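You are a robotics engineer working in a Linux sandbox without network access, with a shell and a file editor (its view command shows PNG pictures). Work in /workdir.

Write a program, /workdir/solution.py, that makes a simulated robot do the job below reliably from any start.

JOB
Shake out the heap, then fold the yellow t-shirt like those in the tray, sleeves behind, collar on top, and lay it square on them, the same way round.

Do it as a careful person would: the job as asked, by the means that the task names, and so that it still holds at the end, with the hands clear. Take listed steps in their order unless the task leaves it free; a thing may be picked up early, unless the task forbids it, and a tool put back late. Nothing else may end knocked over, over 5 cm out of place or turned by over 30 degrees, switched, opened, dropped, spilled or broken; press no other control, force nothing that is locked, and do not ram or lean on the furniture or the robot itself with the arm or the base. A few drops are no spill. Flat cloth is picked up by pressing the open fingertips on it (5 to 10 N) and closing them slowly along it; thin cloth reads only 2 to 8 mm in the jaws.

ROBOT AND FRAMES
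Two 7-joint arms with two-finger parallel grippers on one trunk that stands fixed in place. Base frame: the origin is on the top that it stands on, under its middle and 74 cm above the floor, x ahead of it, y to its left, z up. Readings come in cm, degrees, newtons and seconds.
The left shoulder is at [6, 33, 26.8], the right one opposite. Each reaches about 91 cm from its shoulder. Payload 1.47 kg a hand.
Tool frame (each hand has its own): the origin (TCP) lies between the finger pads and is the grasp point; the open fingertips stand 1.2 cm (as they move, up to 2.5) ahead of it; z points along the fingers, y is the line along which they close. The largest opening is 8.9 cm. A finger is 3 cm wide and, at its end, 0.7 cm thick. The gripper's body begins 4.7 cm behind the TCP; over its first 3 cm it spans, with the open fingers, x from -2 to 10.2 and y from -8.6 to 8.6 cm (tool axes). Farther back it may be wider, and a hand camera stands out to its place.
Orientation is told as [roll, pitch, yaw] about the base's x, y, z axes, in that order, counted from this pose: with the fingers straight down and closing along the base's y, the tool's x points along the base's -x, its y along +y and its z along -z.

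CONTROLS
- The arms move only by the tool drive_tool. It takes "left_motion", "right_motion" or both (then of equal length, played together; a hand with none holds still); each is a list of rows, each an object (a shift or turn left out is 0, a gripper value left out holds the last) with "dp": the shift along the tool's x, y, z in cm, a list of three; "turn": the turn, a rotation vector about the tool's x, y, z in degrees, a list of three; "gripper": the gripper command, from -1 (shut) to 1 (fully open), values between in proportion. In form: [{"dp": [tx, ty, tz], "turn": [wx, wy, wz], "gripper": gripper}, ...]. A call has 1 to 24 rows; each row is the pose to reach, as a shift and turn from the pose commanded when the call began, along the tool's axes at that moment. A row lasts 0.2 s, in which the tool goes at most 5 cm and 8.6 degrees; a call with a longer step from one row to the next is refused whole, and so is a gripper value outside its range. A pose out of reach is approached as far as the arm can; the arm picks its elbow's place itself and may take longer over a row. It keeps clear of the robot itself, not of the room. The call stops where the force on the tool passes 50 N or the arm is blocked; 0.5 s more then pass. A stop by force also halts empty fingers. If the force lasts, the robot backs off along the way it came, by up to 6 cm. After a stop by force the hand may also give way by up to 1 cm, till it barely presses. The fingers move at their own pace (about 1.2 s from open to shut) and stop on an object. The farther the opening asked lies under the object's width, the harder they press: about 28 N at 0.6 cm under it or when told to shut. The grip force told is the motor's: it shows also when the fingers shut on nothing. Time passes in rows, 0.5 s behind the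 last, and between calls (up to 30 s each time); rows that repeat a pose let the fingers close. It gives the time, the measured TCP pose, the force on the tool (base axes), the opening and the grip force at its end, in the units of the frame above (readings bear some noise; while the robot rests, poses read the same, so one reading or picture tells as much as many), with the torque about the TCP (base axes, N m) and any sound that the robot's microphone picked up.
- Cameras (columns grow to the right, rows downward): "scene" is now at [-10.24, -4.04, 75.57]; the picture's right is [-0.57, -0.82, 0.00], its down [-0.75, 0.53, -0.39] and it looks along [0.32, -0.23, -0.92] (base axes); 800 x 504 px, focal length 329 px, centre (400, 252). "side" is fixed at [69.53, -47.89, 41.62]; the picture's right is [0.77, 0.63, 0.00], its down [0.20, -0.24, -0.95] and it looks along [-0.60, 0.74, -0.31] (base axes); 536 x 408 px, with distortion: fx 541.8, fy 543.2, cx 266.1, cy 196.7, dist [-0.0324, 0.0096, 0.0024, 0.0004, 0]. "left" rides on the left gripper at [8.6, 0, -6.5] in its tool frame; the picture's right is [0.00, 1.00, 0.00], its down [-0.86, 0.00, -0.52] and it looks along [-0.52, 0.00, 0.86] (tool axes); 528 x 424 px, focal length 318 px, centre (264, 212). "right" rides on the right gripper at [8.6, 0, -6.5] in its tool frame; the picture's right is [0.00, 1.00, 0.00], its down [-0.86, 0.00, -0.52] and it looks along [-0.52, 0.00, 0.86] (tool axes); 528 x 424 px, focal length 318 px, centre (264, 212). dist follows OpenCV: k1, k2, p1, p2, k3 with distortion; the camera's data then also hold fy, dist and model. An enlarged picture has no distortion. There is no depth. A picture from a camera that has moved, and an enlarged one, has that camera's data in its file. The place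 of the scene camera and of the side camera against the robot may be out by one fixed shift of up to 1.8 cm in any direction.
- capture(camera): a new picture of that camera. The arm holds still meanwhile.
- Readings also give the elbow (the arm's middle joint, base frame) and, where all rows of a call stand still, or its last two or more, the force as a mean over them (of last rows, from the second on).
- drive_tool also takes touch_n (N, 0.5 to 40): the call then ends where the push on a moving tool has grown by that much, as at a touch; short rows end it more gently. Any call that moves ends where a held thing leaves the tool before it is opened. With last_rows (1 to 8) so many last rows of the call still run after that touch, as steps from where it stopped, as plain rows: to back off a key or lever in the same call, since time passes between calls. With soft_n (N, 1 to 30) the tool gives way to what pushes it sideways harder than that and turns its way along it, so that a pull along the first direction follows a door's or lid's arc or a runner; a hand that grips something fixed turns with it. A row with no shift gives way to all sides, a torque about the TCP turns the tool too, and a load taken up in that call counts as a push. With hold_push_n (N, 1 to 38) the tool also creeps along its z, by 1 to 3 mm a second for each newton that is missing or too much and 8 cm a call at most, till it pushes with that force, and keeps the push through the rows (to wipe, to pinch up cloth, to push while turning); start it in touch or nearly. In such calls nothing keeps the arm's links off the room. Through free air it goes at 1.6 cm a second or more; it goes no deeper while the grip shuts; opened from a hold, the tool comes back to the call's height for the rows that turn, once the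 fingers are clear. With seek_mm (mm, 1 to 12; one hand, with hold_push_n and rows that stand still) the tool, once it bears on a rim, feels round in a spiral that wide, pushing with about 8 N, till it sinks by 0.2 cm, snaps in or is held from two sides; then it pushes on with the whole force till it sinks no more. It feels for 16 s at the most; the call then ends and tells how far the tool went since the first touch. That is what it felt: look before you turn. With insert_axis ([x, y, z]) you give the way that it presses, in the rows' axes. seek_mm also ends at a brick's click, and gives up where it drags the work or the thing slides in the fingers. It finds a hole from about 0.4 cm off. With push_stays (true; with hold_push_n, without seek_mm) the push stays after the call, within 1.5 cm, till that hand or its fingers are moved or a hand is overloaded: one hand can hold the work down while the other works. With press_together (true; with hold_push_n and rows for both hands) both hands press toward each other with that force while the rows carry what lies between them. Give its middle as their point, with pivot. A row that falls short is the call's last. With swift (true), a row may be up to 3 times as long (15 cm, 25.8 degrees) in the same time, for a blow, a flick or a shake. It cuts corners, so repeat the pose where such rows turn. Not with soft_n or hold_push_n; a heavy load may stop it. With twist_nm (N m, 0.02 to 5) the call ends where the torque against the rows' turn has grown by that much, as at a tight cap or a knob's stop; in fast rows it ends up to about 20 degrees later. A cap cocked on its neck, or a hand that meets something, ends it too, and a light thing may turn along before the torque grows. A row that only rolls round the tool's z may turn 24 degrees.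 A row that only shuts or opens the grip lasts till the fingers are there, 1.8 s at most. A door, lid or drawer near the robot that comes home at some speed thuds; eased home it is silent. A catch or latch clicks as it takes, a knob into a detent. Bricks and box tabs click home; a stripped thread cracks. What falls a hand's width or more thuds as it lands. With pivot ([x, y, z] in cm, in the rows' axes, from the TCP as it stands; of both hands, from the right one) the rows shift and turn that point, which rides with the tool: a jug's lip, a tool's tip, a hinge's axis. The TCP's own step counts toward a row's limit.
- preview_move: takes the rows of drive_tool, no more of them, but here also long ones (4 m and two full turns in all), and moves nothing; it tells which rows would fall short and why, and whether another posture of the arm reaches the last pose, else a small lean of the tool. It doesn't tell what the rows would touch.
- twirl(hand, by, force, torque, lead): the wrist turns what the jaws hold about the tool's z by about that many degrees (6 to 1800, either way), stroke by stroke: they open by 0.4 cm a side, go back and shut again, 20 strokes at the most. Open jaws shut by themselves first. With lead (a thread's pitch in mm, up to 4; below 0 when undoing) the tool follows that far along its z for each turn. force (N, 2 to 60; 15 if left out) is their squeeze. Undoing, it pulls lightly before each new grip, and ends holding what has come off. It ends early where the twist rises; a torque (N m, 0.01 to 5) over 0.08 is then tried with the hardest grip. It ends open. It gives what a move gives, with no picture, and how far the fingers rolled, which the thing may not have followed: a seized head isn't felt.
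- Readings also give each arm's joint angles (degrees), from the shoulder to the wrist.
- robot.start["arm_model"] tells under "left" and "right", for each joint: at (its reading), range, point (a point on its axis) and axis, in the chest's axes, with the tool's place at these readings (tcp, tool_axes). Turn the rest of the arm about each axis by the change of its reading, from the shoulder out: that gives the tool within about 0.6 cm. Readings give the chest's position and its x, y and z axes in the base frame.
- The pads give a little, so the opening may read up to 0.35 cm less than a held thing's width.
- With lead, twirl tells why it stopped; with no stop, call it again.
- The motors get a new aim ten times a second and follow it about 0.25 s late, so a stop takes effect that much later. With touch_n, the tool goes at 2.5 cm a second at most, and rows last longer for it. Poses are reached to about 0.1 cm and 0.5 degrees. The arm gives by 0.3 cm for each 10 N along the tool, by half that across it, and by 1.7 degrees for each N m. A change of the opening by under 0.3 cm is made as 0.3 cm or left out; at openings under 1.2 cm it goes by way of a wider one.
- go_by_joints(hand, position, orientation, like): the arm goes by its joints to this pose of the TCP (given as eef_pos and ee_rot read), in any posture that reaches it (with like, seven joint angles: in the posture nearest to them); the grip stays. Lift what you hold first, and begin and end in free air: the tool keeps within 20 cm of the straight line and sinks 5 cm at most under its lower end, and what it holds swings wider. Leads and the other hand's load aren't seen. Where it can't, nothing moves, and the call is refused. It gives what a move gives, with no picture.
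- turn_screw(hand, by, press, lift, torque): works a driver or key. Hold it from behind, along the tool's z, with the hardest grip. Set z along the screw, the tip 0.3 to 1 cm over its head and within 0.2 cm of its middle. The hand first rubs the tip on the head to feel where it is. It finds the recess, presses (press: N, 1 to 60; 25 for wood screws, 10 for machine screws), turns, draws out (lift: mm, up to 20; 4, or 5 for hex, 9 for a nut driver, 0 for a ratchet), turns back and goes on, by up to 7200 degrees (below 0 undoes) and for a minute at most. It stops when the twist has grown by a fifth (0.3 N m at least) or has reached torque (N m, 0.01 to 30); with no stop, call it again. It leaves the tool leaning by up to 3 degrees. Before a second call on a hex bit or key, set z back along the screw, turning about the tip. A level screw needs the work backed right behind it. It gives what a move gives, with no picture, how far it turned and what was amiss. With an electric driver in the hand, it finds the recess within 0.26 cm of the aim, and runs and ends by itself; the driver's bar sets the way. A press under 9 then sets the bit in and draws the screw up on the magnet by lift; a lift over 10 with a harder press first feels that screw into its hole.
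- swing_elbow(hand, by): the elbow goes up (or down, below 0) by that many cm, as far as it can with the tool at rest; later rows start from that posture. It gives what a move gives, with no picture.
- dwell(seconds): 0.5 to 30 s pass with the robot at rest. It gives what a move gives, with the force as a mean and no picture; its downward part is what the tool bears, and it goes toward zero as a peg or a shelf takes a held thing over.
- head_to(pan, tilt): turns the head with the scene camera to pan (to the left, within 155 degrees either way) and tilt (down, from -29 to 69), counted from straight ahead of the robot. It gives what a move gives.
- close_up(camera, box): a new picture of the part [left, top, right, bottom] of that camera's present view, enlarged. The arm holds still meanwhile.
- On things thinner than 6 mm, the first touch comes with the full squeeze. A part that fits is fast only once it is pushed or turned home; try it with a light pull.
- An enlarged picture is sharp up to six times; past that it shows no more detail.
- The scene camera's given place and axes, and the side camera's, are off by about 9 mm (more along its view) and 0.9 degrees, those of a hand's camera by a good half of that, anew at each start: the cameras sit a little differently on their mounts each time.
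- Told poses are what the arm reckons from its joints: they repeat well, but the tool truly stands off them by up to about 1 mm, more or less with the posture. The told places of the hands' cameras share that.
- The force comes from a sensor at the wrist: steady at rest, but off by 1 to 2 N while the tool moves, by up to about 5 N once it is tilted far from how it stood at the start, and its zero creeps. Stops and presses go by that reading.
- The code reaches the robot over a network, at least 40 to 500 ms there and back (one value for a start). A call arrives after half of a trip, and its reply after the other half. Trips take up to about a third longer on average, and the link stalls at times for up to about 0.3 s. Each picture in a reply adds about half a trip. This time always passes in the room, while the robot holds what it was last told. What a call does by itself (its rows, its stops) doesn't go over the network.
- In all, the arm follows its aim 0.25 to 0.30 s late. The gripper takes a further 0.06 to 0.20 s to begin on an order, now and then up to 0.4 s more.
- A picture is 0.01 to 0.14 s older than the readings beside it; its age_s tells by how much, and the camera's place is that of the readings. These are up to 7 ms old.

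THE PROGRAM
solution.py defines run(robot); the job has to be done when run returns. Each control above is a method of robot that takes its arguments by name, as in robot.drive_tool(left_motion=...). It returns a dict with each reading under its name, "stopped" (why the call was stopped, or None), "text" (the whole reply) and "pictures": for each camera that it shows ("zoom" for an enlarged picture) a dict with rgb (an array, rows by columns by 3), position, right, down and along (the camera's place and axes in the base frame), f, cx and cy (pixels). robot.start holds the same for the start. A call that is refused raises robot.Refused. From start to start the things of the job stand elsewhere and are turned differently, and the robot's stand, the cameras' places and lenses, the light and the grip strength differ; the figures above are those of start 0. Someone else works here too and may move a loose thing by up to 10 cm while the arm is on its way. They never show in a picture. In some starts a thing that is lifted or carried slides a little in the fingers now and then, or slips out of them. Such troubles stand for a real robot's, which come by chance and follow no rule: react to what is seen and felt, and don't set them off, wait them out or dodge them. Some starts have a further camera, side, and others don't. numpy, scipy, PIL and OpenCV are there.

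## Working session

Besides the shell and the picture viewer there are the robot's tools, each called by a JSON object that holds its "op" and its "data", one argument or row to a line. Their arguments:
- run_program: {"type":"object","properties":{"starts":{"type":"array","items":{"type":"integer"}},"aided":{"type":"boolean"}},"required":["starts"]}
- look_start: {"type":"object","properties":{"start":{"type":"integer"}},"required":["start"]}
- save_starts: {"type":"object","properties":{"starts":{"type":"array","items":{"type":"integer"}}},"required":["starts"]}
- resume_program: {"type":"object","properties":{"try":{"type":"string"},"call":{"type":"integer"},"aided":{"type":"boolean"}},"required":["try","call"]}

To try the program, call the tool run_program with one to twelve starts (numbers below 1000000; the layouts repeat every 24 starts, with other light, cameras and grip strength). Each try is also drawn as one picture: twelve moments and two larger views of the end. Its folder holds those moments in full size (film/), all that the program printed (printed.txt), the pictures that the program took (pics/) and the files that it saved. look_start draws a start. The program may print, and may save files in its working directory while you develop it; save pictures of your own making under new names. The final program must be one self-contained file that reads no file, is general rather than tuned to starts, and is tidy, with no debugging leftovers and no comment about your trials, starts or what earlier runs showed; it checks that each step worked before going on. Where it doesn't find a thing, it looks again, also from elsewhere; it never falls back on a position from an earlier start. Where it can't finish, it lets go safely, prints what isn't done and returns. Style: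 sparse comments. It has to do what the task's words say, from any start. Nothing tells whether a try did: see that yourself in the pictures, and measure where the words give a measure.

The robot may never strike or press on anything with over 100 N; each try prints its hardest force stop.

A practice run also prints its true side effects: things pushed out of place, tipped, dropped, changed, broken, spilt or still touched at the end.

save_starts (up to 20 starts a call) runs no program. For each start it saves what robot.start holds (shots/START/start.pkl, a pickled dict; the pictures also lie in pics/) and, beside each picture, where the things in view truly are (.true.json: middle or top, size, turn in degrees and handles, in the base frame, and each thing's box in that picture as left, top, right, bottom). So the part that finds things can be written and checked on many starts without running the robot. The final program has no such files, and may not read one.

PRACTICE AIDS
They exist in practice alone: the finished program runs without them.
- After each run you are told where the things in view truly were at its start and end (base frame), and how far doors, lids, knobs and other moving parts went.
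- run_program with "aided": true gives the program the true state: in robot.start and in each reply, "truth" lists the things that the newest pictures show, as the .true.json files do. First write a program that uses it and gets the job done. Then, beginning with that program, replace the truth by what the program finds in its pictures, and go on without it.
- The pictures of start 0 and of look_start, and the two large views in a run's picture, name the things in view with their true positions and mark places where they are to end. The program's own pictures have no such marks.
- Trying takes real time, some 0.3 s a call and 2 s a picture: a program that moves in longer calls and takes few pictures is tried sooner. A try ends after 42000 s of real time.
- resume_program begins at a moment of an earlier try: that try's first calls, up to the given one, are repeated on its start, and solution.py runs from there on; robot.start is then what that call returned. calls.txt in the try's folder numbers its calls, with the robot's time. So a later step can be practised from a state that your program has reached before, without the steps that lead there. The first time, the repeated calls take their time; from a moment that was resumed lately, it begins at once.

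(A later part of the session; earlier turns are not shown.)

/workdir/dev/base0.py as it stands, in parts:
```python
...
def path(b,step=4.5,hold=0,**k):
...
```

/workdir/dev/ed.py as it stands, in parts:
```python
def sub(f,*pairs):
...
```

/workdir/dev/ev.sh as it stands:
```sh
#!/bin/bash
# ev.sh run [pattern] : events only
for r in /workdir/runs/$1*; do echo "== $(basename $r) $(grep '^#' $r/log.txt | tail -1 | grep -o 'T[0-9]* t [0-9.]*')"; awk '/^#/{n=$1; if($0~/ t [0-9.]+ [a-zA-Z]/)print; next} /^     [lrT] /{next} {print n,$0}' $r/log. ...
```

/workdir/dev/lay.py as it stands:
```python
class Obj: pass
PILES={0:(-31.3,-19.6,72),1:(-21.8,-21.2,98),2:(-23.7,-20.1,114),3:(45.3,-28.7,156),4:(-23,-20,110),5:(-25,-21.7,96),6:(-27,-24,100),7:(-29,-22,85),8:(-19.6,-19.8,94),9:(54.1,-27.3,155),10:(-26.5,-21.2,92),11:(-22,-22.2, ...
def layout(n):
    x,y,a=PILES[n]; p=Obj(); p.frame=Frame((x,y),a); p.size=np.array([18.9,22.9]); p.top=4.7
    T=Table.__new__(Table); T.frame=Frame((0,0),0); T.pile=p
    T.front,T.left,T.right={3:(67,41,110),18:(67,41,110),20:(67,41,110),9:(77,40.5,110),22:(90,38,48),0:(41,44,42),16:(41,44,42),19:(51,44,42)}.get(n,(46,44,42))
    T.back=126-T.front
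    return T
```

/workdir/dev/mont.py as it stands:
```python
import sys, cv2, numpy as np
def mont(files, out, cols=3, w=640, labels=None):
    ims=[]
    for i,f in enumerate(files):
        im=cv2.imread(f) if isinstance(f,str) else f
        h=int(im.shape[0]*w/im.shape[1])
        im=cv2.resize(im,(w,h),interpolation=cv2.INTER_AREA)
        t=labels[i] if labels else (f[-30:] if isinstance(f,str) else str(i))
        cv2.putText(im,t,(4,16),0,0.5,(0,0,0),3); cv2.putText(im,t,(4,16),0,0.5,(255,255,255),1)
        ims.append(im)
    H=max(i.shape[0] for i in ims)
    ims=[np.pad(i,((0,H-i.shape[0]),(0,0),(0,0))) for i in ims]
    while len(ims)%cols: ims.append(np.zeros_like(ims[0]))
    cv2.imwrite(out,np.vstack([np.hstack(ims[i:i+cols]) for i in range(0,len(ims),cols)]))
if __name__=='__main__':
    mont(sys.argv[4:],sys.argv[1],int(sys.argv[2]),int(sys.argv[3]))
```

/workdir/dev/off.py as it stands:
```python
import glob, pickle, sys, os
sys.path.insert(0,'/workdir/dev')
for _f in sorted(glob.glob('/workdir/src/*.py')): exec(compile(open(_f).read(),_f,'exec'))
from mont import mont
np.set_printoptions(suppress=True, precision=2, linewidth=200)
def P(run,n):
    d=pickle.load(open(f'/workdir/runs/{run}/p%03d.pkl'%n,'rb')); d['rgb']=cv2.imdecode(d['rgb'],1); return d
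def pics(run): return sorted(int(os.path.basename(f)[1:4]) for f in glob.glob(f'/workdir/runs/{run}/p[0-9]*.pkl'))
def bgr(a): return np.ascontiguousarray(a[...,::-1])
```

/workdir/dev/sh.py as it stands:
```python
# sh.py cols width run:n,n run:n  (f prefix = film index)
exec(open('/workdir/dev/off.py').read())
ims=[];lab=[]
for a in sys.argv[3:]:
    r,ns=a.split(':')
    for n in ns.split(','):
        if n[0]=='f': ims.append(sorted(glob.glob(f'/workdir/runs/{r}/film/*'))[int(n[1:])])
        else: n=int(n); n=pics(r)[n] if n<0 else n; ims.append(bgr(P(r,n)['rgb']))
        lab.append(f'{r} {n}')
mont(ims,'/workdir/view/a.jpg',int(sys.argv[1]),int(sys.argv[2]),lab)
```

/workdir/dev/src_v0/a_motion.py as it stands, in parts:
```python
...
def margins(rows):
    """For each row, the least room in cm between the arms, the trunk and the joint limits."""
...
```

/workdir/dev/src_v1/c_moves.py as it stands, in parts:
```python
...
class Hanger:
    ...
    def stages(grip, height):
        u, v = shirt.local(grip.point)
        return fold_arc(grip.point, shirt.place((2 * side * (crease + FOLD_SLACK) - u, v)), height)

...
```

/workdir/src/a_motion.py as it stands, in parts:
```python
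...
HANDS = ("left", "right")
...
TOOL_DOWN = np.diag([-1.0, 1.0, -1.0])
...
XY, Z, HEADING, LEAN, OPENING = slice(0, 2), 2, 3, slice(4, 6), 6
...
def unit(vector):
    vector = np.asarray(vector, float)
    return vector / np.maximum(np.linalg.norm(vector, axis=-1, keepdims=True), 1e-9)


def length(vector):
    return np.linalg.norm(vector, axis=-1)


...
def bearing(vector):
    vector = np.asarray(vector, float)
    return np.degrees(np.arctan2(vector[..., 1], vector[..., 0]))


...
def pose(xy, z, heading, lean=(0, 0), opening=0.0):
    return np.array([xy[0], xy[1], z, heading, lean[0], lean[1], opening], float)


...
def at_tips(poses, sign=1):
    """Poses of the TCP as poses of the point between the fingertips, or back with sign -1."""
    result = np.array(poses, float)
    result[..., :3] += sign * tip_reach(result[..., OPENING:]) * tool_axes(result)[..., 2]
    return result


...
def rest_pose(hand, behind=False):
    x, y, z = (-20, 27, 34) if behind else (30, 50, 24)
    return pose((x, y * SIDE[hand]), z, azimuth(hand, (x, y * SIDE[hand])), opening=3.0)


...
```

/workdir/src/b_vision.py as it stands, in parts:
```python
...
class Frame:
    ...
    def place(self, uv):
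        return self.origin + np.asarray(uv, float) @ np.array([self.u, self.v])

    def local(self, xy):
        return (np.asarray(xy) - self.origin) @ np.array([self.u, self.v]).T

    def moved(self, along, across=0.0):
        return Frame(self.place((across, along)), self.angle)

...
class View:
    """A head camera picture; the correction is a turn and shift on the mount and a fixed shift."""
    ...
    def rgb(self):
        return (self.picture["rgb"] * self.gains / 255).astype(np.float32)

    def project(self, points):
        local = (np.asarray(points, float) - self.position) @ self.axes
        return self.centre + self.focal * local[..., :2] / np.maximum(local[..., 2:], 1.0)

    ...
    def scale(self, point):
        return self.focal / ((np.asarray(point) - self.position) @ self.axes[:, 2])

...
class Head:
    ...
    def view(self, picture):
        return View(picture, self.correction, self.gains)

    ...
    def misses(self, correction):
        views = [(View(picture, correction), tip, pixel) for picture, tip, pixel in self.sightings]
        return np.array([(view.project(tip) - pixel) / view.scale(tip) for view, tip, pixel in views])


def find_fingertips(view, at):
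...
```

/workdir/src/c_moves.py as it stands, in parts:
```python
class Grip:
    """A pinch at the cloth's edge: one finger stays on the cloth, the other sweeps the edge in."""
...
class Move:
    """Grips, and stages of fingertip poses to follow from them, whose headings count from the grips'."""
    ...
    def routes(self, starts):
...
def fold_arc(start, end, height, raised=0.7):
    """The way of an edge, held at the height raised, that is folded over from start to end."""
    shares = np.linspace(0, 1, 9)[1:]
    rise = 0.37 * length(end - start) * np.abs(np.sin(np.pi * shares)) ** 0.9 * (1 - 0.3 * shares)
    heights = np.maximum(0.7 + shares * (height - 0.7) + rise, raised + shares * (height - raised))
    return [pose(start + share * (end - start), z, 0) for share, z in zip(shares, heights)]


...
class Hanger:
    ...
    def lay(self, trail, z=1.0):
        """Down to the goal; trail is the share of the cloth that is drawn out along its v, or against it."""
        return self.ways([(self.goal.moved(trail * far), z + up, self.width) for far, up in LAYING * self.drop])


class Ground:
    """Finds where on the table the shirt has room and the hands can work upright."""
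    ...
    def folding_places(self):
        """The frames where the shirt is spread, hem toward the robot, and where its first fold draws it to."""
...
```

```bash
cd /workdir && cat > dev/plan2.py <<'E'
exec(open('/workdir/dev/off.py').read()); exec(open('/workdir/dev/lay.py').read())
for n in [int(x) for x in sys.argv[1:]] or (0,1,2,4,6,7,8,12,13,14,15,16,19,23):
    T=layout(n); b=T.pile.frame.origin[0]<5; G=Ground(T,b); S,F=G.folding_places()
    R={h:rest_pose(h,b) for h in HANDS}; out=[]
    def ev(*ms,st=R):
        r=min((r for m in ms for r in m.routes(st)),key=lambda r:r.cost); out.append('%.1f@%d/%d/%d'%(r.margin,min((p.margins[1:].min(),p.margins[1:].argmin()+1) for p in r.postures.values())[1],max(length(w[-1][LEAN]) for w in r.stages[2].values()),max(length(w[-1][LEAN]) for w in r.stages[-1].values())))
    s=-int(np.sign(S.local(F.origin)[0]))
    def side(A,hs,v):
        g=dict(zip(hs,[Grip(A.place((s*23,32)),s*A.u,1.6),Grip(A.place((s*15.9,v)),s*A.u,1.9)]))
        return Move(g,{h:fold_arc(x.point,A.place(A.local(x.point)*(-1,1)+(s*18.5,0)),2) for h,x in g.items()})
    for v in (3.5,7,10,13,16): ev(side(F.moved(-1),HANDS,v),side(F.moved(-1),HANDS[::-1],v))
    print(n,F.origin,F.angle,*out)
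E
python3 dev/plan2.py
```

```text
0 [-24.  15.] 186.0 -3.3@9/15/42 -2.4@9/15/42 -2.3@9/7/41 -1.9@8/15/28 -1.9@8/15/41
1 [-24.   9.] 186.0 -0.7@9/11/18 -0.4@9/15/18 -0.0@9/15/27 0.5@9/8/27 0.9@9/15/27
2 [-28.5  10.5] 198.0 -0.0@9/26/42 0.1@8/15/42 -0.5@8/16/42 0.6@17/21/42 0.8@17/21/42
4 [-28.5   9. ] 198.0 0.2@17/22/42 0.5@17/15/42 0.3@17/15/42 1.2@17/15/42 1.7@17/21/42
6 [-24.    7.5] 186.0 0.1@9/25/18 0.3@9/15/18 0.8@9/15/27 1.2@17/8/27 1.3@17/9/27
7 [-21.    7.5] 174.0 -0.8@9/23/28 -0.8@9/23/9 -0.4@8/9/18 -0.7@9/9/27 -0.5@9/11/41
8 [-25.5   9. ] 186.0 -0.7@9/11/18 -0.2@9/15/42 -0.1@8/15/42 0.8@9/7/42 0.5@9/15/42
12 [-24.   6.] 186.0 0.7@9/25/18 1.0@8/11/28 1.3@9/15/42 1.4@17/15/42 1.5@17/9/27
13 [-27.   13.5] 198.0 -1.0@9/22/42 -0.5@8/15/42 -0.9@8/16/42 -0.6@17/15/42 -0.2@9/21/42
14 [-24.   6.] 186.0 0.7@9/25/18 1.0@8/11/28 1.3@9/15/42 1.4@17/15/42 1.5@17/9/27
15 [-21.    7.5] 174.0 -0.8@9/23/28 -0.8@9/23/9 -0.4@8/9/18 -0.7@9/9/27 -0.5@9/11/41
16 [-24.   10.5] 186.0 0.1@9/20/28 -0.7@9/7/18 -0.4@9/15/27 -0.1@9/7/41 -0.0@8/15/42
19 [-25.5  16.5] 198.0 -2.3@9/22/42 -1.7@8/15/28 -1.8@9/16/41 -2.0@8/15/42 -1.6@9/21/27
23 [-28.5  15. ] 204.0 0.1@9/18/42 0.8@9/26/42 -0.2@9/26/42 -0.6@8/26/42 -0.5@8/20/42
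```

```bash
cd /workdir && dev/ev.sh 030_start24 | grep -v "short\|STAGE\|SEE\| ! " | head -120; T=1 python3 dev/se.py 5 400 030_start24:0:25
```

```text
== 030_start24 T7270 t 525.0
#8 pile [-32.2 -21.3] 72.72 [19.4 23.5]
#19 calib [-0.02, -0.17, 0.35, 0.42, 0.76, 0.59, 0.60, 0.18, -0.88] 4 0.03
#24 pile [-30.8 -20.5] 72.28 [19. 23.]
#24 table 40.5 89.5 44.5 41.0 place [-24. 12.] 180.0
#31 hem None False
#31 cuff left 0.99 (([18.1, -7.6]), ([0.6, 0.8]))
#31 cuff right 0.99 (([18.1, -7.6]), ([0.6, 0.8]))
#39 calib [2.04, -1.54, 1.38, 1.19, 3.25, 0.50, 0.86, 0.92, -1.29] 6 1.09
#42 cuff right 0.97 (([18.6, -5.6]), ([0.6, 0.8]))
#49 take margin 0.26 {'r': ([ 18.7, -5.5, 3.1, -39.7, 2.6, 3.1, 4.3])}
#55 Trying again: the cloth is not in the fingers.
#66 hem None False
#66 cuff left 0.67 (([ -0.2, -14.1]), ([-1. , 0.2]))
#66 cuff right 0.39 (([ -0.2, -13.6]), ([-1. , 0.1]))
#70 cuff left 0.66 (([ -0.3, -14.1]), ([-1. , 0.2]))
#71 take margin 0.05 {'l': ([ -0.6, -14.8, 2.9, -100.8, -7.2, -16.6, 4.3])}
#79 Trying again: the cloth is not in the fingers.
#90 hem None False
#90 cuff left 0.47 (([ 6.6, -22.1]), ([-0.4, -0.9]))
#90 cuff right 0.44 (([11.8, -2.7]), ([-0.2, 1. ]))
#94 cuff right 0.41 (([11.8, -2.7]), ([-0.2, 1. ]))
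#101 take margin 0.26 {'r': ([12.1, -2.4, 3. , 12.4, 7.7, 5.8, 4.3])}
#107 Trying again: the cloth is not in the fingers.
#118 hem None False
#118 cuff left 0.42 (([ 6.5, -22.1]), ([-0.4, -0.9]))
#118 cuff right 0.20 (([18.2, -5.8]), ([0.5, 0.9]))
#122 cuff left 0.42 (([ 0.8, -20.1]), ([-0.3, -0.9]))
#129 take margin -0.00 {'l': ([ 0.6, -20.2, 3.1, -18.7, -3.5, -1.4, 4.3])}
#135 widths [0.64]
#141 cuff right 0.29 (([-40.7, 8. ]), ([-0.9, -0.4]))
#142 take margin 4.36 {'r': ([-40.9, 7.9, 3.1, 115.9, -3.6, -1.7, 4.3])}
#148 widths [0.32]
#152 drive_tool [4] {'touch_n': 3.5} T2731 t 242.4 stopped in row 2 (left hand): the force on the tool changed by as much as was asked; the commanded pose now lies on the
#152 span 38.17
#160 cuff right 0.12 (([-48.2, 8.8]), ([ 0.9, -0.3]))
#166 hem None False
#166 cuff left 0.35 (([-55.7, 2.6]), ([ 0.5, -0.8]))
#166 cuff right 0.33 (([-52.3, 5.1]), ([ 0.6, -0.8]))
#166 cuff right 0.33 (([-52.3, 5.1]), ([ 0.6, -0.8]))
#167 take margin 1.08 {'r': ([-52.2, 4.9, 3.1, 37.9, 2.5, -3.2, 4.3])}
#173 widths [0.32]
#177 cuff left 0.22 (([-58.4, 8.6]), ([-0.9, 0.5]))
#178 take margin 4.65 {'l': ([ -58.5, 9. , 3. , -118.1, 0.5, 9.5, 4.3])}
#184 Trying again: the cloth is not in the fingers.
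#191 hem [[-70.41, -12.54], [-63.95, -35.63]] False
#191 cuff left 0.16 (([-55.2, 9.9]), ([-0.1, 1. ]))
#191 cuff right 0.71 (([-62.1, -35.7]), ([ 0.1, -1. ]))
#191 cuff right 0.71 (([-62.1, -35.7]), ([ 0.1, -1. ]))
#197 Trying again: the cloth is out of reach.
#199 hem [[-70.41, -12.54], [-64.13, -35.53]] False
#199 cuff left 0.17 (([-57.4, 8.2]), ([-0.9, 0.5]))
#199 cuff right 0.26 (([-62. , -35.7]), ([ 0.1, -1. ]))
#199 cuff right 0.26 (([-62. , -35.7]), ([ 0.1, -1. ]))
#205 Trying again: the cloth is out of reach.
#207 hem [[-70.41, -12.54], [-64.16, -35.48]] False
#207 cuff left 0.17 (([-55.2, 9.9]), ([-0.1, 1. ]))
#207 cuff right 0.16 (([-67.3, -32. ]), ([-0.9, -0.4]))
#207 cuff right 0.16 (([-67.3, -32. ]), ([-0.9, -0.4]))
#208 take margin 1.08 {'r': ([-66.8, -32.8, 2.9, 296.7, 14.4, -18.9, 4.3])}
#213 drive_tool [3] {'touch_n': 12} T4379 t 321.3 stopped in row 3 (right hand): the force on the tool changed by as much as was asked; the commanded pose now lies on the
#214 Trying again: the cloth is not in the fingers.
#219 hem [[-70.44, -12.52], [-63.49, -35.27]] False
#219 cuff left 0.19 (([-55.2, 9.9]), ([-0.1, 1. ]))
#219 cuff right 0.27 (([-57. , -30.7]), ([ 0.9, -0.5]))
#219 cuff right 0.27 (([-57. , -30.7]), ([ 0.9, -0.5]))
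#220 take margin 1.08 {'r': ([-56.8, -30.8, 3.1, 60.8, 3.5, -2. , 4.3])}
#226 widths [0.35]
#230 cuff left 0.38 (([-62.1, 8.2]), ([-0.7, 0.7]))
#231 take margin 5.59 {'l': ([ -61.8, 8.9, 2.9, -135.3, 9.6, 15.1, 4.3])}
#237 widths [0.23]
#241 drive_tool [2] {'touch_n': 3.5} T5159 t 373.0 stopped in row 2 (left hand): the force on the tool changed by as much as was asked; the commanded pose now lies on the
#241 span 48.49
#249 cuff left 0.41 (([-40. , 27.9]), ([0.8, 0.5]))
#255 hem None True
#255 cuff left 0.87 (([-64.2, 37.5]), ([-1. , 0.1]))
#255 cuff right 0.86 (([-40.3, 1.2]), ([-0., -1.]))
#255 cuff right 0.86 (([-40.3, 1.2]), ([-0., -1.]))
#256 take margin 1.08 {'r': ([-39.9, 1. , 3. , -0.7, 8.9, -4.1, 4.3])}
#262 drive_tool [8] {'hold_push_n': 6} T5506 t 409.4 stopped in row 5 (right hand): the arm was blocked (hand on something outside); the commanded pose is now the measure
#263 widths [0.23]
#267 cuff left 0.27 (([-45.3, 6.7]), ([0.9, 0.4]))
#268 take margin 8.49 {'l': ([ -45.1, 6.8, 3.1, -249. , 3.7, 1.4, 4.3])}
#274 widths [0.35]
#278 drive_tool [2] {'touch_n': 3.5} T6009 t 440.7 stopped in row 2 (left hand): the force on the tool changed by as much as was asked; the commanded pose now lies on the
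#278 span 48.20
#287 cuff left 0.77 (([-35.4, 33.9]), ([0., 1.]))
#288 take margin 5.34 {'l': ([ -35.4, 34.1, 3.1, -180.9, 0.1, 4. , 4.3])}
#294 widths [0.32]
#298 drive_tool [2] {'touch_n': 3.5} T6588 t 471.3 stopped in row 2 (right hand): the force on the tool changed by as much as was asked; the commanded pose now lies on th
#298 span 46.75
#306 cuff left 0.33 (([-33.4, 35.1]), ([1. , 0.1]))
#311 hem [[-33.22, 7.71], [-33.82, 38.21]] False
#312 take margin 2.51 {'r': ([-32.7, 9.8, 3. , 271.1, 4.2, -8.9, 4.3]), 'l': ([ -33.3, 35.8, 3.1, -268.9, 2. , 0.2, 4.3])}
#318 widths [0.29, 0.29]
#325 TIME
#326 END [('yellow t-shirt', [-46.5, 20.7, 0.5], [[-24.3, 37.1, 0.7], [-61.1, 38.2, 0.4], [-60.9, 3.6, 1.5], [-24.9, 5.2, 1.4]], 3.3), ('folded green t-shirt', [-31.0, -2
23
```

View /workdir/view/a.jpg

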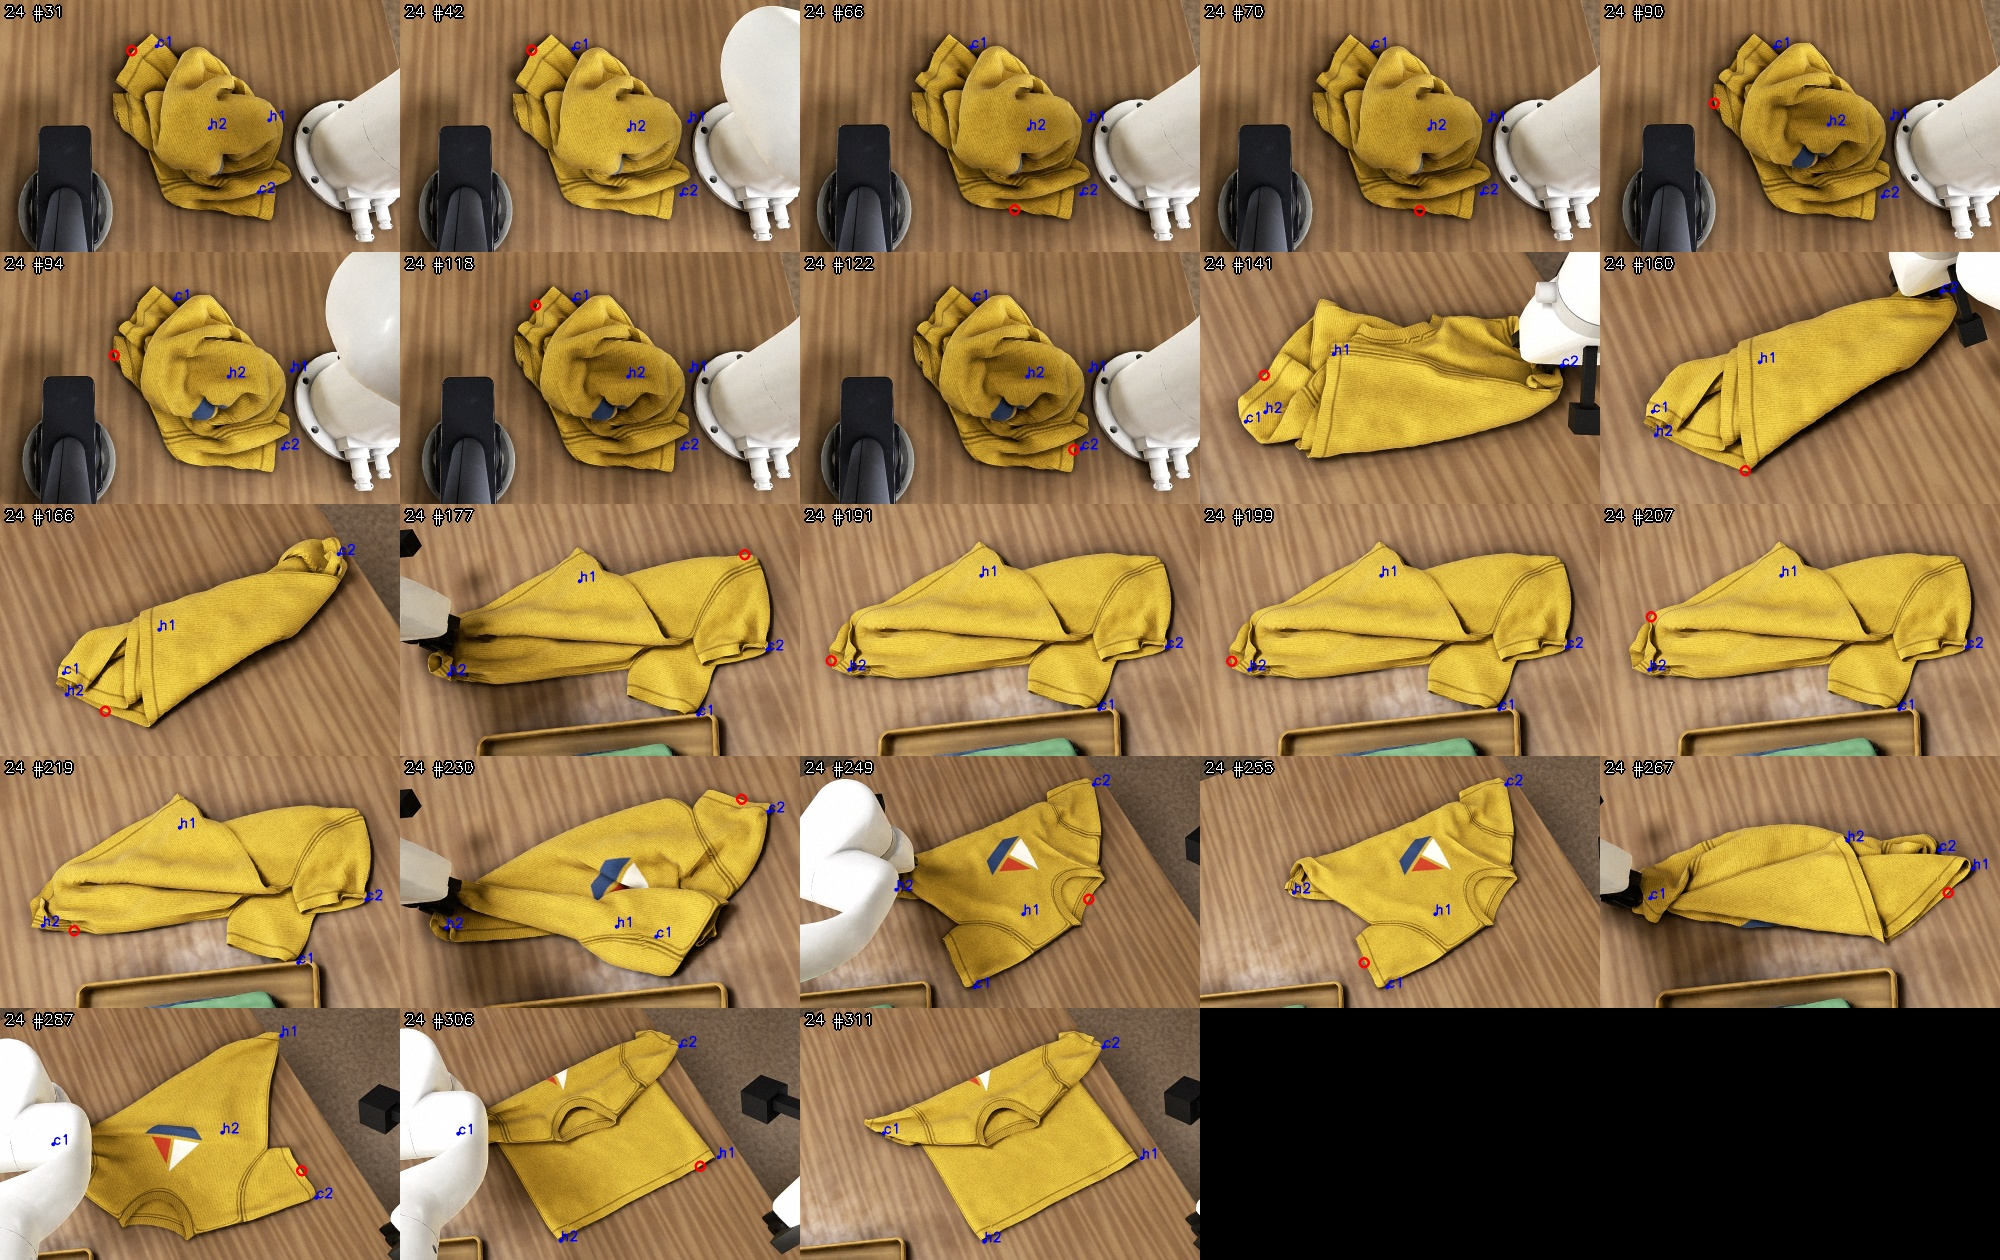

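```bash
cd /workdir && sed -n '/^#32 /,/^#40 /p' runs/030_start24/log.txt | cut -c1-220 | head -40; cat dev/hook.py; grep -h calib runs/02[4-9]*/log.txt runs/030*/log.txt | awk '{print $(NF-1), substr($NF,1,5)}' | sort | tr '\n' ';'; python3 dev/sh.py 3 600 030_start24:14,15,18,19,36,39
```

```text
#32 drive_tool [12] {'swift': True} T170 t 55.1  
     r [30.05, -49.98, 24.17] [-0.1, -0.2, 144.6] [-0.1, 0.1, 0.3] 2.99 0.0 [ 37 -65 -49 142 -43  92  44]
#33 go_by_joints [] {'hand': 'right'} T175 t 57.4  
     r [30.01, -49.96, 23.96] [0.0, 0.0, 144.7] [0.3, 0.1, -0.1] 2.99 0.1 [-30 -36  -5 147  -3  69   3]
#34 drive_tool [6] {'swift': True} T181 t 59.4  
     r [34.03, -27.42, 16.05] [-34.1, 8.0, -168.5] [-0.7, 0.0, -0.4] 0.0 22.1 [  1 -28 -13 159  33  60 -44]
#35 capture [] {'camera': 'scene'} T183 t None  
#36 close_up [] {'camera': 'scene', 'box': [470, 156, 615, 248]} T185 t None  
#37 drive_tool [6] {'swift': True} T193 t 63.1  
     r [51.91, -10.49, 15.94] [-31.9, 15.4, -156.9] [-0.3, 0.1, -0.2] 0.0 22.5 [ 17   9  -2 124  48  49 -46]
#38 capture [] {'camera': 'scene'} T195 t None  
#39 close_up [] {'camera': 'scene', 'box': [384, 79, 529, 171]} T197 t None  
calib [2.044, -1.541, 1.383, 1.197, 3.254, 0.501, 0.864, 0.923, -1.295] 6 1.0935951161130673
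#40 drive_tool [8] {'swift': True} T204 t 66.5  

import time, pickle, sys
np.set_printoptions(suppress=True, precision=1, linewidth=200)
class Logged:
    def __init__(s, robot):
        s.r=robot; s.start=robot.start; s.Refused=robot.Refused; s.n=0; s.t0=time.time(); s.tr=None
    def __getattr__(s, name):
        def f(**k):
            s.n+=1
            try: o=getattr(s.r,name)(**k)
            except s.Refused as e:
                print(s.n,name,'REFUSED',e); raise
            ex={a:b for a,b in k.items() if not a.endswith('_motion') and a not in('like','position','orientation')}
            nr=[len(b) for a,b in k.items() if a.endswith('_motion')]
            print('#%d'%s.n,name,nr[:1],ex,'T%.0f'%(time.time()-s.t0),'t',o.get('t'),o.get('stopped') or '',o['text'][:260] if name=='preview_move' else '',flush=True)
            if 'left_eef_pos' in o:
                for h in HANDS:
                    if h+'_motion' in k or k.get('hand')==h:
                        print('    ',h[0],*[o[h+q] for q in('_eef_pos','_ee_rot','_ft_force','_width','_finger_force')],np.round(o[h+'_joint angles']).astype(int))
                for l in o['text'].split('\n'):
                    if not l.startswith(('t:','left_','right_','chest','head','left joints','right joints')): print('     !',l[:300])
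            for t in o.get('truth',[]):
                if 'yellow' in t['name'] and name=='drive_tool':
                    q=str([t.get(a) for a in('own_corners','neck','lies_open','top_z')])
                    if q!=s.tr: print('     T',q)
                    s.tr=q
            for c,p in o.get('pictures',{}).items():
                d=dict(p); d['rgb']=cv2.imencode('.png',p['rgb'])[1]; d['truth']=o.get('truth'); d['fix']=globals().get('FIX',lambda:None)()
                pickle.dump(d,open('p%03d.pkl'%s.n,'wb'))
            return o
        return f
2 0.007;4 0.012;4 0.021;4 0.024;4 0.027;4 0.031;4 0.032;4 0.032;4 0.033;4 0.034;4 0.035;4 0.036;4 0.041;4 0.042;4 0.047;4 0.049;4 0.050;4 0.057;4 0.059;4 0.065;4 0.072;4 0.078;4 0.093;4 0.132;6 0.028;6 0.035;6 0.039;6 0.042;6 0.042;6 0.045;6 0.050;6 0.057;6 0.064;6 0.067;6 0.078;6 0.094;6 0.094;6 0.133;6 1.093;[-0.0, 0.03];[-0.0, 0.04];[-0.01, 0.01];[-0.01, 0.03];[-0.04, 0.0]];[0.0, 0.01];[0.01, -0.0];[0.03, -0.04;[0.03, 0.04];[0.04, 0.01];[0.05, -0.03;[0.07, -0.01;
```

View /workdir/view/a.jpg

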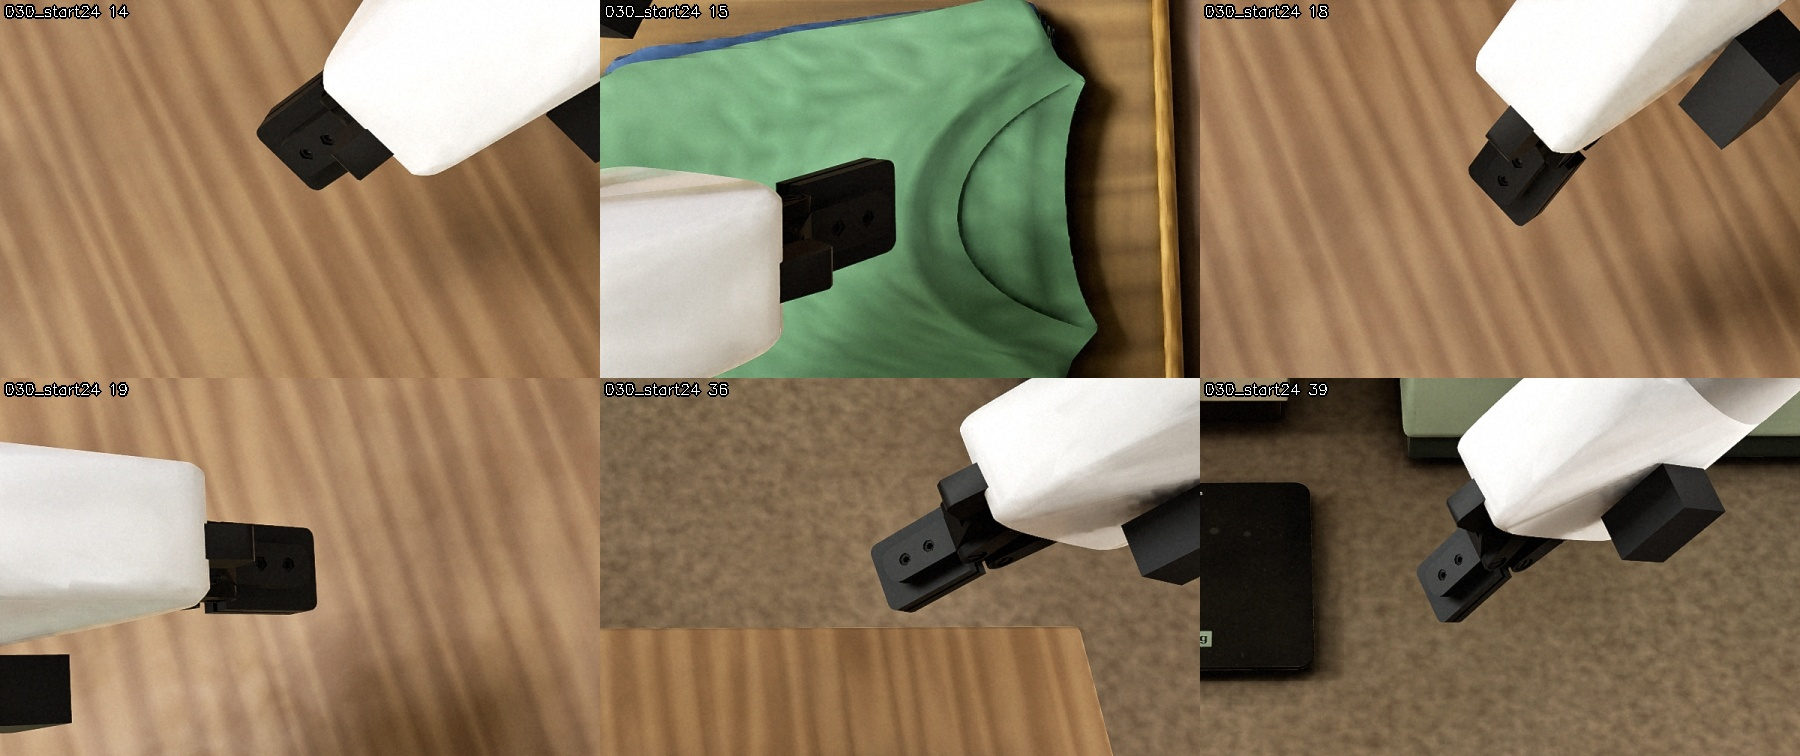

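```bash
cd /workdir && cat > dev/cal.py <<'E'
exec(open('/workdir/dev/off.py').read())
import re
def sightings(r):
    st={}; out=[]; k=0
    for l in open(f'/workdir/runs/{r}/log.txt'):
        if l[0]=='#':
            n=int(l.split()[0][1:])
            if 'drive_tool' in l: cur=[]; k=0
            if 'close_up' in l and k<len(cur) and st[cur[k]][2]==0 and 14<st[cur[k]][0][2]<18: out.append((n,cur[k],st[cur[k]])); k+=1
            if n>45: break
        m=re.match(r'     ([lr]) (\[.*?\]) (\[.*?\]) \[.*?\] (\S+)',l)
        if m: st[m[1]]=(eval(m[2]),eval(m[3]),float(m[4])); cur.append(m[1])
    return out
def at_(p,e):
    axes=Rotation.from_euler('xyz',e,degrees=True).as_matrix()@TOOL_DOWN
    lean=unit(-axes[:2,2])*np.degrees(np.arccos(np.clip(-axes[2,2],-1,1)))
    return pose(p,p[2],bearing(Rotation.from_rotvec([lean[1],-lean[0],0],degrees=True).apply(axes[:,0])),lean,0)
if __name__=='__main__':
  _m=cv2.minMaxLoc
  def mm(c): o=_m(c); mm.b=o[1]; return o
  cv2.minMaxLoc=mm
  for d in sorted(glob.glob('/workdir/runs/02[67]_*')+glob.glob('/workdir/runs/03*')):
    r=os.path.basename(d); o=[]
    S=sightings(r)
    if not S: continue
    for n,h,(p,e,w) in S:
        pic=P(r,n); fix=pic.get('fix') or (np.zeros(9),1); v=View(pic,*fix); at=at_(p,e); px=find_fingertips(v,at); tip=at_tips(at)[:3]
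        o.append('%s%d %.2f/%s'%(h,n,mm.b,'-' if px is None else '%.1f'%(length(px-v.project(tip))/v.scale(tip))))
    print(r,*o)
E
python3 dev/cal.py | head -50
```

```text
027_start0 l15 0.87/0.5 r16 0.86/0.1 l19 0.74/0.0 r20 0.88/0.2 r37 0.90/1.1 r40 0.87/0.1
027_start1 l13 0.85/1.0 r14 0.84/0.4 l17 0.67/0.1 r18 0.89/0.1 r35 0.88/1.7 r38 0.84/0.1
027_start12 l16 0.84/0.9 r17 0.86/0.3 l20 0.82/0.1 r21 0.89/0.1 r38 0.89/1.2 r41 0.88/0.3
027_start14 l18 0.85/1.2 r19 0.84/0.4 l22 0.74/0.1 r23 0.89/0.0 r40 0.89/1.4 r43 0.89/0.0
027_start19 l14 0.84/1.4 r15 0.81/0.5 l18 0.88/0.1 r19 0.89/0.1 r36 0.79/1.7 r39 0.86/0.1
027_start2 l14 0.75/1.9 r15 0.88/0.4 l18 0.69/0.1 r19 0.88/0.1 r36 0.64/0.8 r39 0.66/0.1
027_start20 l8 0.88/2.1 r9 0.89/0.2 l12 0.89/0.1 r13 0.88/0.1
027_start22 l9 0.26/- r10 0.50/3.2 l13 0.38/- r14 0.64/0.4
027_start3 l8 0.80/1.2 r9 0.87/1.4 l12 0.88/0.3 r13 0.89/0.0
027_start4 l14 0.83/1.6 r15 0.86/0.6 l18 0.68/0.1 r19 0.89/0.0 r36 0.89/1.1 r39 0.89/0.2
027_start7 l13 0.86/0.4 r14 0.87/0.4 l17 0.86/0.1 r18 0.88/0.1 r35 0.72/1.0 r38 0.71/0.1
027_start9 l8 0.73/1.0 r9 0.68/0.4 l12 0.83/0.1 r13 0.89/0.2
030_start15 l14 0.79/1.3 r15 0.87/0.3 l18 0.66/0.0 r19 0.88/0.1 r36 0.89/0.4 r39 0.78/0.1
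030_start16 l14 0.84/1.2 r15 0.86/0.7 l18 0.89/0.0 r19 0.90/0.1 r36 0.89/0.8 r39 0.84/0.1
030_start18 l8 0.77/0.3 r9 0.88/0.7 l12 0.82/0.1 r13 0.89/0.1
030_start23 l14 0.86/1.5 r15 0.89/0.4 l18 0.89/0.1 r19 0.89/0.1 r36 0.85/1.4 r39 0.84/0.0
030_start24 l14 0.79/1.5 r15 0.85/0.9 l18 0.77/0.1 r19 0.89/0.1 r36 0.59/2.8 r39 0.41/2.8
030_start27 l8 0.88/2.4 r9 0.90/0.2 l12 0.89/0.1 r13 0.89/0.1
030_start32 l14 0.83/0.7 r15 0.80/0.7 l18 0.86/0.2 r19 0.89/0.1 r36 0.80/1.3 r39 0.86/0.0
030_start36 l16 0.84/1.5 r17 0.86/0.6 l20 0.70/0.1 r21 0.89/0.1 r38 0.84/0.2 r41 0.81/0.1
030_start44 l8 0.79/0.4 r9 0.89/0.8 l12 0.86/0.1 r13 0.89/0.0
030_start46 l9 0.68/1.2 r10 0.57/0.5 l13 0.75/0.2 r14 0.70/0.1
030_start57 l8 0.85/1.6 r9 0.67/0.7 l12 0.87/0.1 r13 0.90/0.1
030_start6 l15 0.84/1.0 r16 0.84/0.3 l19 0.84/0.0 r20 0.89/0.0 r37 0.89/0.9 r40 0.89/0.2
```

```bash
cd /workdir && cat > dev/t1.py <<'E'
exec(open('/workdir/dev/off.py').read())
ims=[]
for r,n in (('030_start24',36),('030_start24',39),('027_start22',9),('027_start22',10),('027_start22',13),('030_start46',10),('027_start2',36),('030_start15',18)):
    p=P(r,n); v=View(p,*p['fix']); rgb=cv2.GaussianBlur(v.rgb,(0,0),1.5)
    f=np.clip((np.ptp(rgb,axis=-1)+0.25*np.maximum(rgb.max(-1)-0.3,0)-0.02)/0.04,0,1)
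    ims+= [bgr(p['rgb']),cv2.cvtColor((f*255).astype(np.uint8),cv2.COLOR_GRAY2BGR)]
mont(ims,'/workdir/view/a.jpg',4,450,['']*len(ims))
E
python3 dev/t1.py
```

```text
(no output)
```

View /workdir/view/a.jpg

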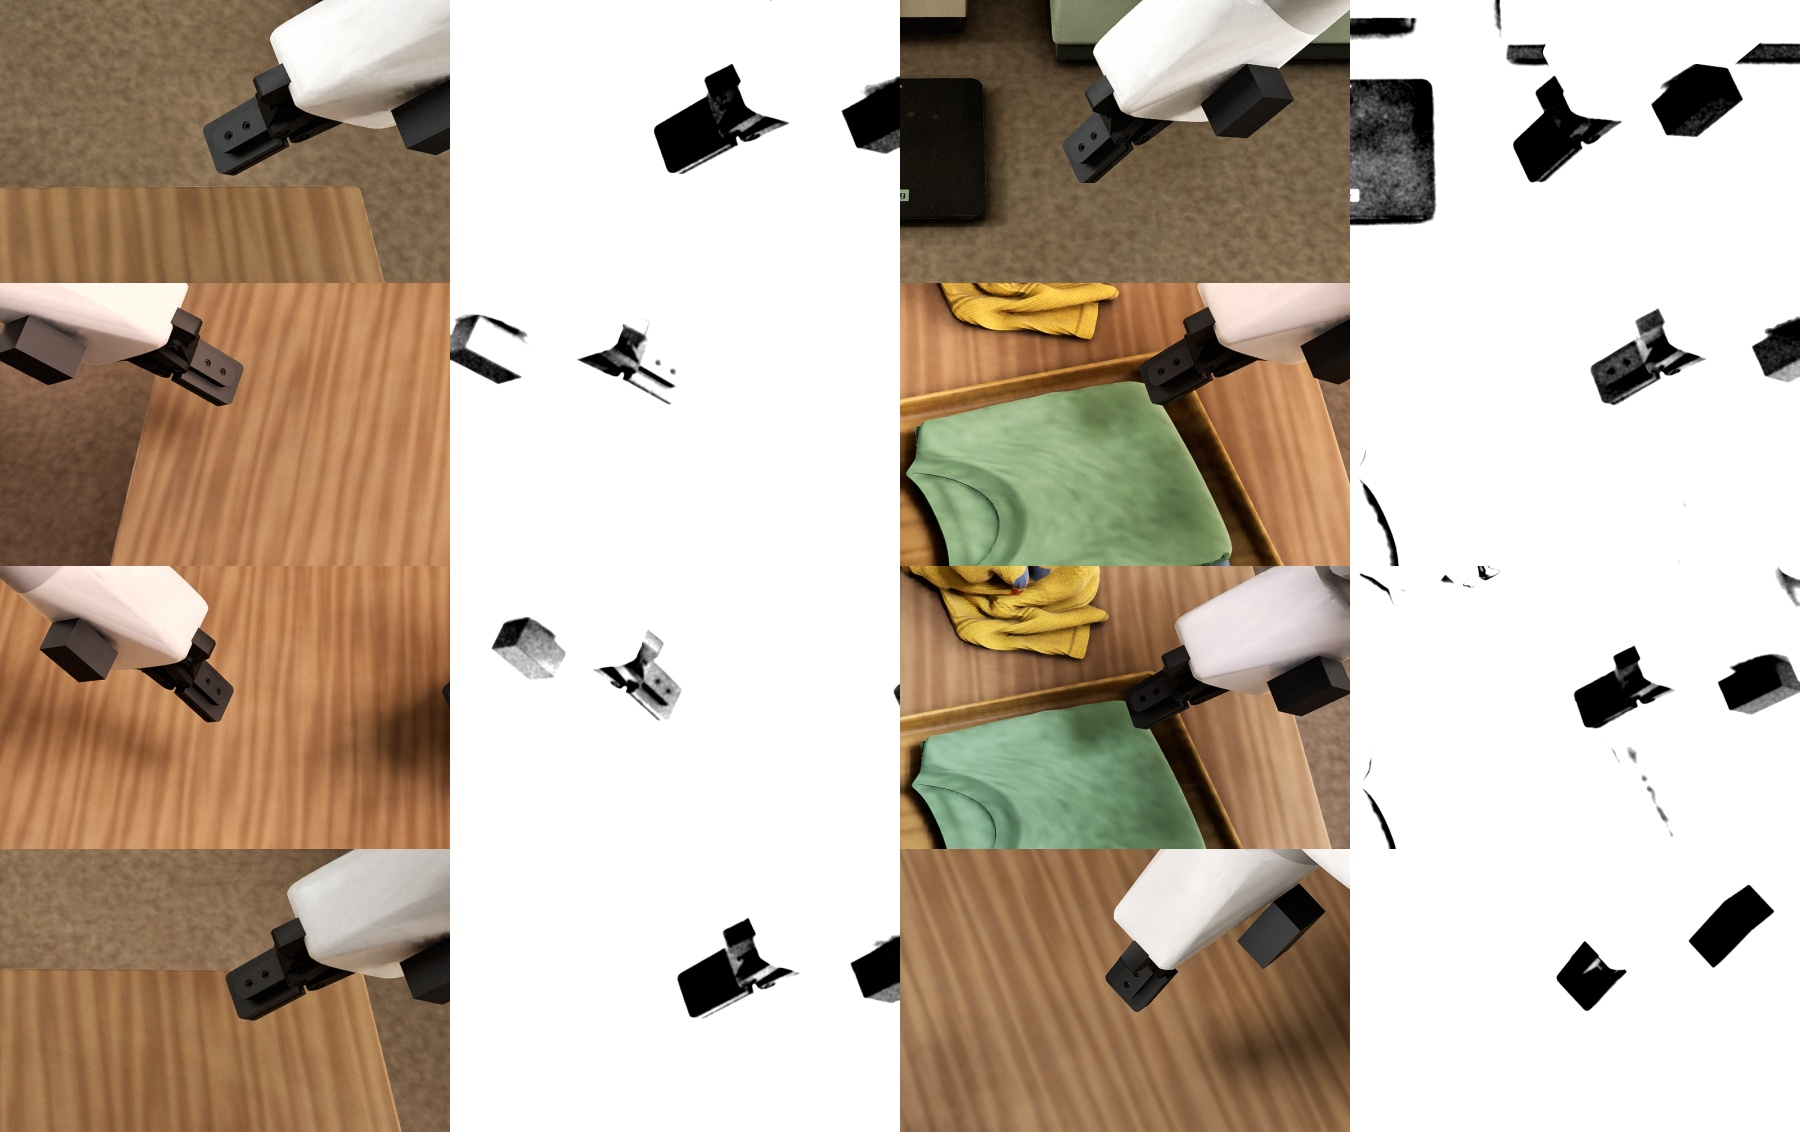

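```bash
cd /workdir && mkdir -p dev/src_v4 && cp src/*.py dev/src_v4/ && cat dev/ed.py && python3 - <<'E'
import sys; sys.path.insert(0,'dev')
from ed import sub
sub('b','''    brightness = np.log(np.maximum(view.rgb.max(-1), 0.12))
    contrast = cv2.filter2D(np.minimum(brightness, np.log(0.3)), -1, rim / rim.sum() - inner / inner.sum())
''','''    rgb = cv2.GaussianBlur(view.rgb, (0, 0), 1.5)
    colour = np.log(np.clip(np.ptp(rgb, axis=-1) + 0.3 * np.maximum(rgb.max(-1) - 0.3, 0), 0.05, 0.16))
    contrast = cv2.filter2D(colour, -1, rim / rim.sum() - inner / inner.sum())
''')
E
cat >> dev/cal.py <<'E'
    H=Head(None)
    for n,h,(p,e,w) in S:
        pic=P(r,n); v=View(pic,H.correction,pic['fix'][1]); at=at_(p,e); px=find_fingertips(v,at)
        if px is None: continue
        H.sightings.append((pic,at_tips(at)[:3],px)); H.correction=least_squares(lambda g:np.r_[H.misses(g).ravel()/.1,g/1.5],H.correction,loss='soft_l1').x
    print('      ',length(H.misses(H.correction)))
E
python3 dev/cal.py | head -50
```

```text
def sub(f,*pairs):
    p='/workdir/src/'+{'a':'a_motion','b':'b_vision','c':'c_moves','d':'d_job'}[f]+'.py'; s=open(p).read()
    for a,b in zip(pairs[::2],pairs[1::2]):
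        if isinstance(a,tuple):
            i=s.index(a[0]); j=s.index(a[1],i+1); s=s[:i]+b+s[j:]
        else:
            assert s.count(a)==1,(s.count(a),a); s=s.replace(a,b)
    open(p,'w').write(s)
027_start0 l15 1.10/0.6 r16 1.13/0.1 l19 1.12/0.1 r20 1.14/0.2 r37 1.08/1.2 r40 0.85/0.1
       [0.05 0.09 0.03 0.14 0.01 0.01]
027_start1 l13 1.09/1.0 r14 1.10/0.4 l17 1.10/0.2 r18 1.12/0.1 r35 1.11/1.7 r38 1.07/0.1
       [0.02 0.02 0.08 0.05 0.02 0.01]
027_start12 l16 1.07/0.9 r17 1.10/0.3 l20 1.12/0.1 r21 1.13/0.1 r38 1.11/1.2 r41 1.11/0.3
       [0.01 0.06 0.09 0.03 0.06 0.06]
027_start14 l18 1.09/1.3 r19 1.11/0.5 l22 1.11/0.1 r23 1.13/0.0 r40 1.11/1.4 r43 1.11/0.0
       [0.03 0.05 0.04 0.06 0.03 0.02]
027_start19 l14 1.07/1.4 r15 1.06/0.5 l18 1.10/0.1 r19 1.12/0.1 r36 1.06/1.7 r39 0.81/0.1
       [0.02 0.03 0.02 0.02 0.01 0.01]
027_start2 l14 1.06/1.9 r15 1.09/0.4 l18 1.09/0.1 r19 1.12/0.1 r36 1.11/0.8 r39 1.12/0.1
       [0.04 0.07 0.05 0.07 0.03 0.03]
027_start20 l8 1.09/2.1 r9 1.12/0.2 l12 1.08/0.0 r13 1.10/0.1
       [0.01 0.02 0.02 0.01]
027_start22 l9 0.68/2.9 r10 1.05/3.2 l13 1.07/0.6 r14 1.03/0.2
       [0.   0.03 0.05 0.08]
027_start3 l8 1.11/1.3 r9 1.11/1.4 l12 1.08/0.4 r13 1.10/0.1
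       [0.02 0.02 0.06 0.05]
027_start4 l14 1.08/1.6 r15 1.10/0.6 l18 1.07/0.1 r19 1.13/0.0 r36 1.12/1.1 r39 1.10/0.2
       [0.03 0.01 0.02 0.   0.02 0.02]
027_start7 l13 1.10/0.4 r14 1.14/0.4 l17 1.13/0.1 r18 1.14/0.1 r35 1.12/1.0 r38 1.11/0.1
       [0.04 0.02 0.02 0.05 0.02 0.02]
027_start9 l8 1.11/1.1 r9 0.85/0.4 l12 1.08/0.2 r13 1.11/0.2
       [0.02 0.04 0.11 0.13]
030_start15 l14 1.10/1.3 r15 1.07/0.3 l18 1.13/0.1 r19 1.13/0.1 r36 1.09/0.4 r39 0.65/0.1
       [0.04 0.04 0.02 0.05 0.03 0.02]
030_start16 l14 1.07/1.2 r15 1.11/0.7 l18 1.12/0.0 r19 1.13/0.1 r36 0.91/0.8 r39 0.55/0.1
       [0.01 0.02 0.03 0.06 0.01 0.02]
030_start18 l8 1.11/0.4 r9 1.12/0.7 l12 1.10/0.1 r13 1.10/0.1
       [0.03 0.04 0.03 0.03]
030_start23 l14 1.08/1.5 r15 1.14/0.4 l18 1.13/0.1 r19 1.14/0.1 r36 1.04/1.4 r39 0.68/0.1
       [0.03 0.02 0.02 0.02 0.02 0.02]
030_start24 l14 1.10/1.5 r15 1.09/0.8 l18 1.09/0.0 r19 1.12/0.1 r36 1.13/0.8 r39 1.12/3.6
       [0.03 0.05 0.02 0.07 0.02 0.02]
030_start27 l8 1.12/2.5 r9 1.13/0.2 l12 1.11/0.1 r13 1.11/0.1
       [0.01 0.02 0.04 0.06]
030_start32 l14 1.09/0.7 r15 1.08/0.7 l18 1.10/0.2 r19 1.13/0.1 r36 0.89/1.3 r39 0.49/0.1
       [0.06 0.03 0.1  0.05 0.01 0.01]
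030_start36 l16 1.07/1.5 r17 1.11/0.6 l20 1.12/0.1 r21 1.13/0.1 r38 1.12/0.2 r41 1.10/0.1
       [0.03 0.02 0.08 0.07 0.01 0.01]
030_start44 l8 1.11/0.4 r9 1.12/0.8 l12 1.11/0.1 r13 1.12/0.0
       [0.02 0.   0.04 0.03]
030_start46 l9 1.12/1.2 r10 1.00/0.5 l13 1.10/0.2 r14 1.03/0.1
       [0.03 0.04 0.06 0.06]
030_start57 l8 1.11/1.7 r9 0.85/0.7 l12 1.09/0.1 r13 1.12/0.1
       [0.02 0.03 0.04 0.06]
030_start6 l15 1.09/1.0 r16 1.07/0.3 l19 1.09/0.0 r20 1.13/0.0 r37 1.12/0.9 r40 1.10/0.1
       [0.03 0.   0.01 0.03 0.03 0.02]
```

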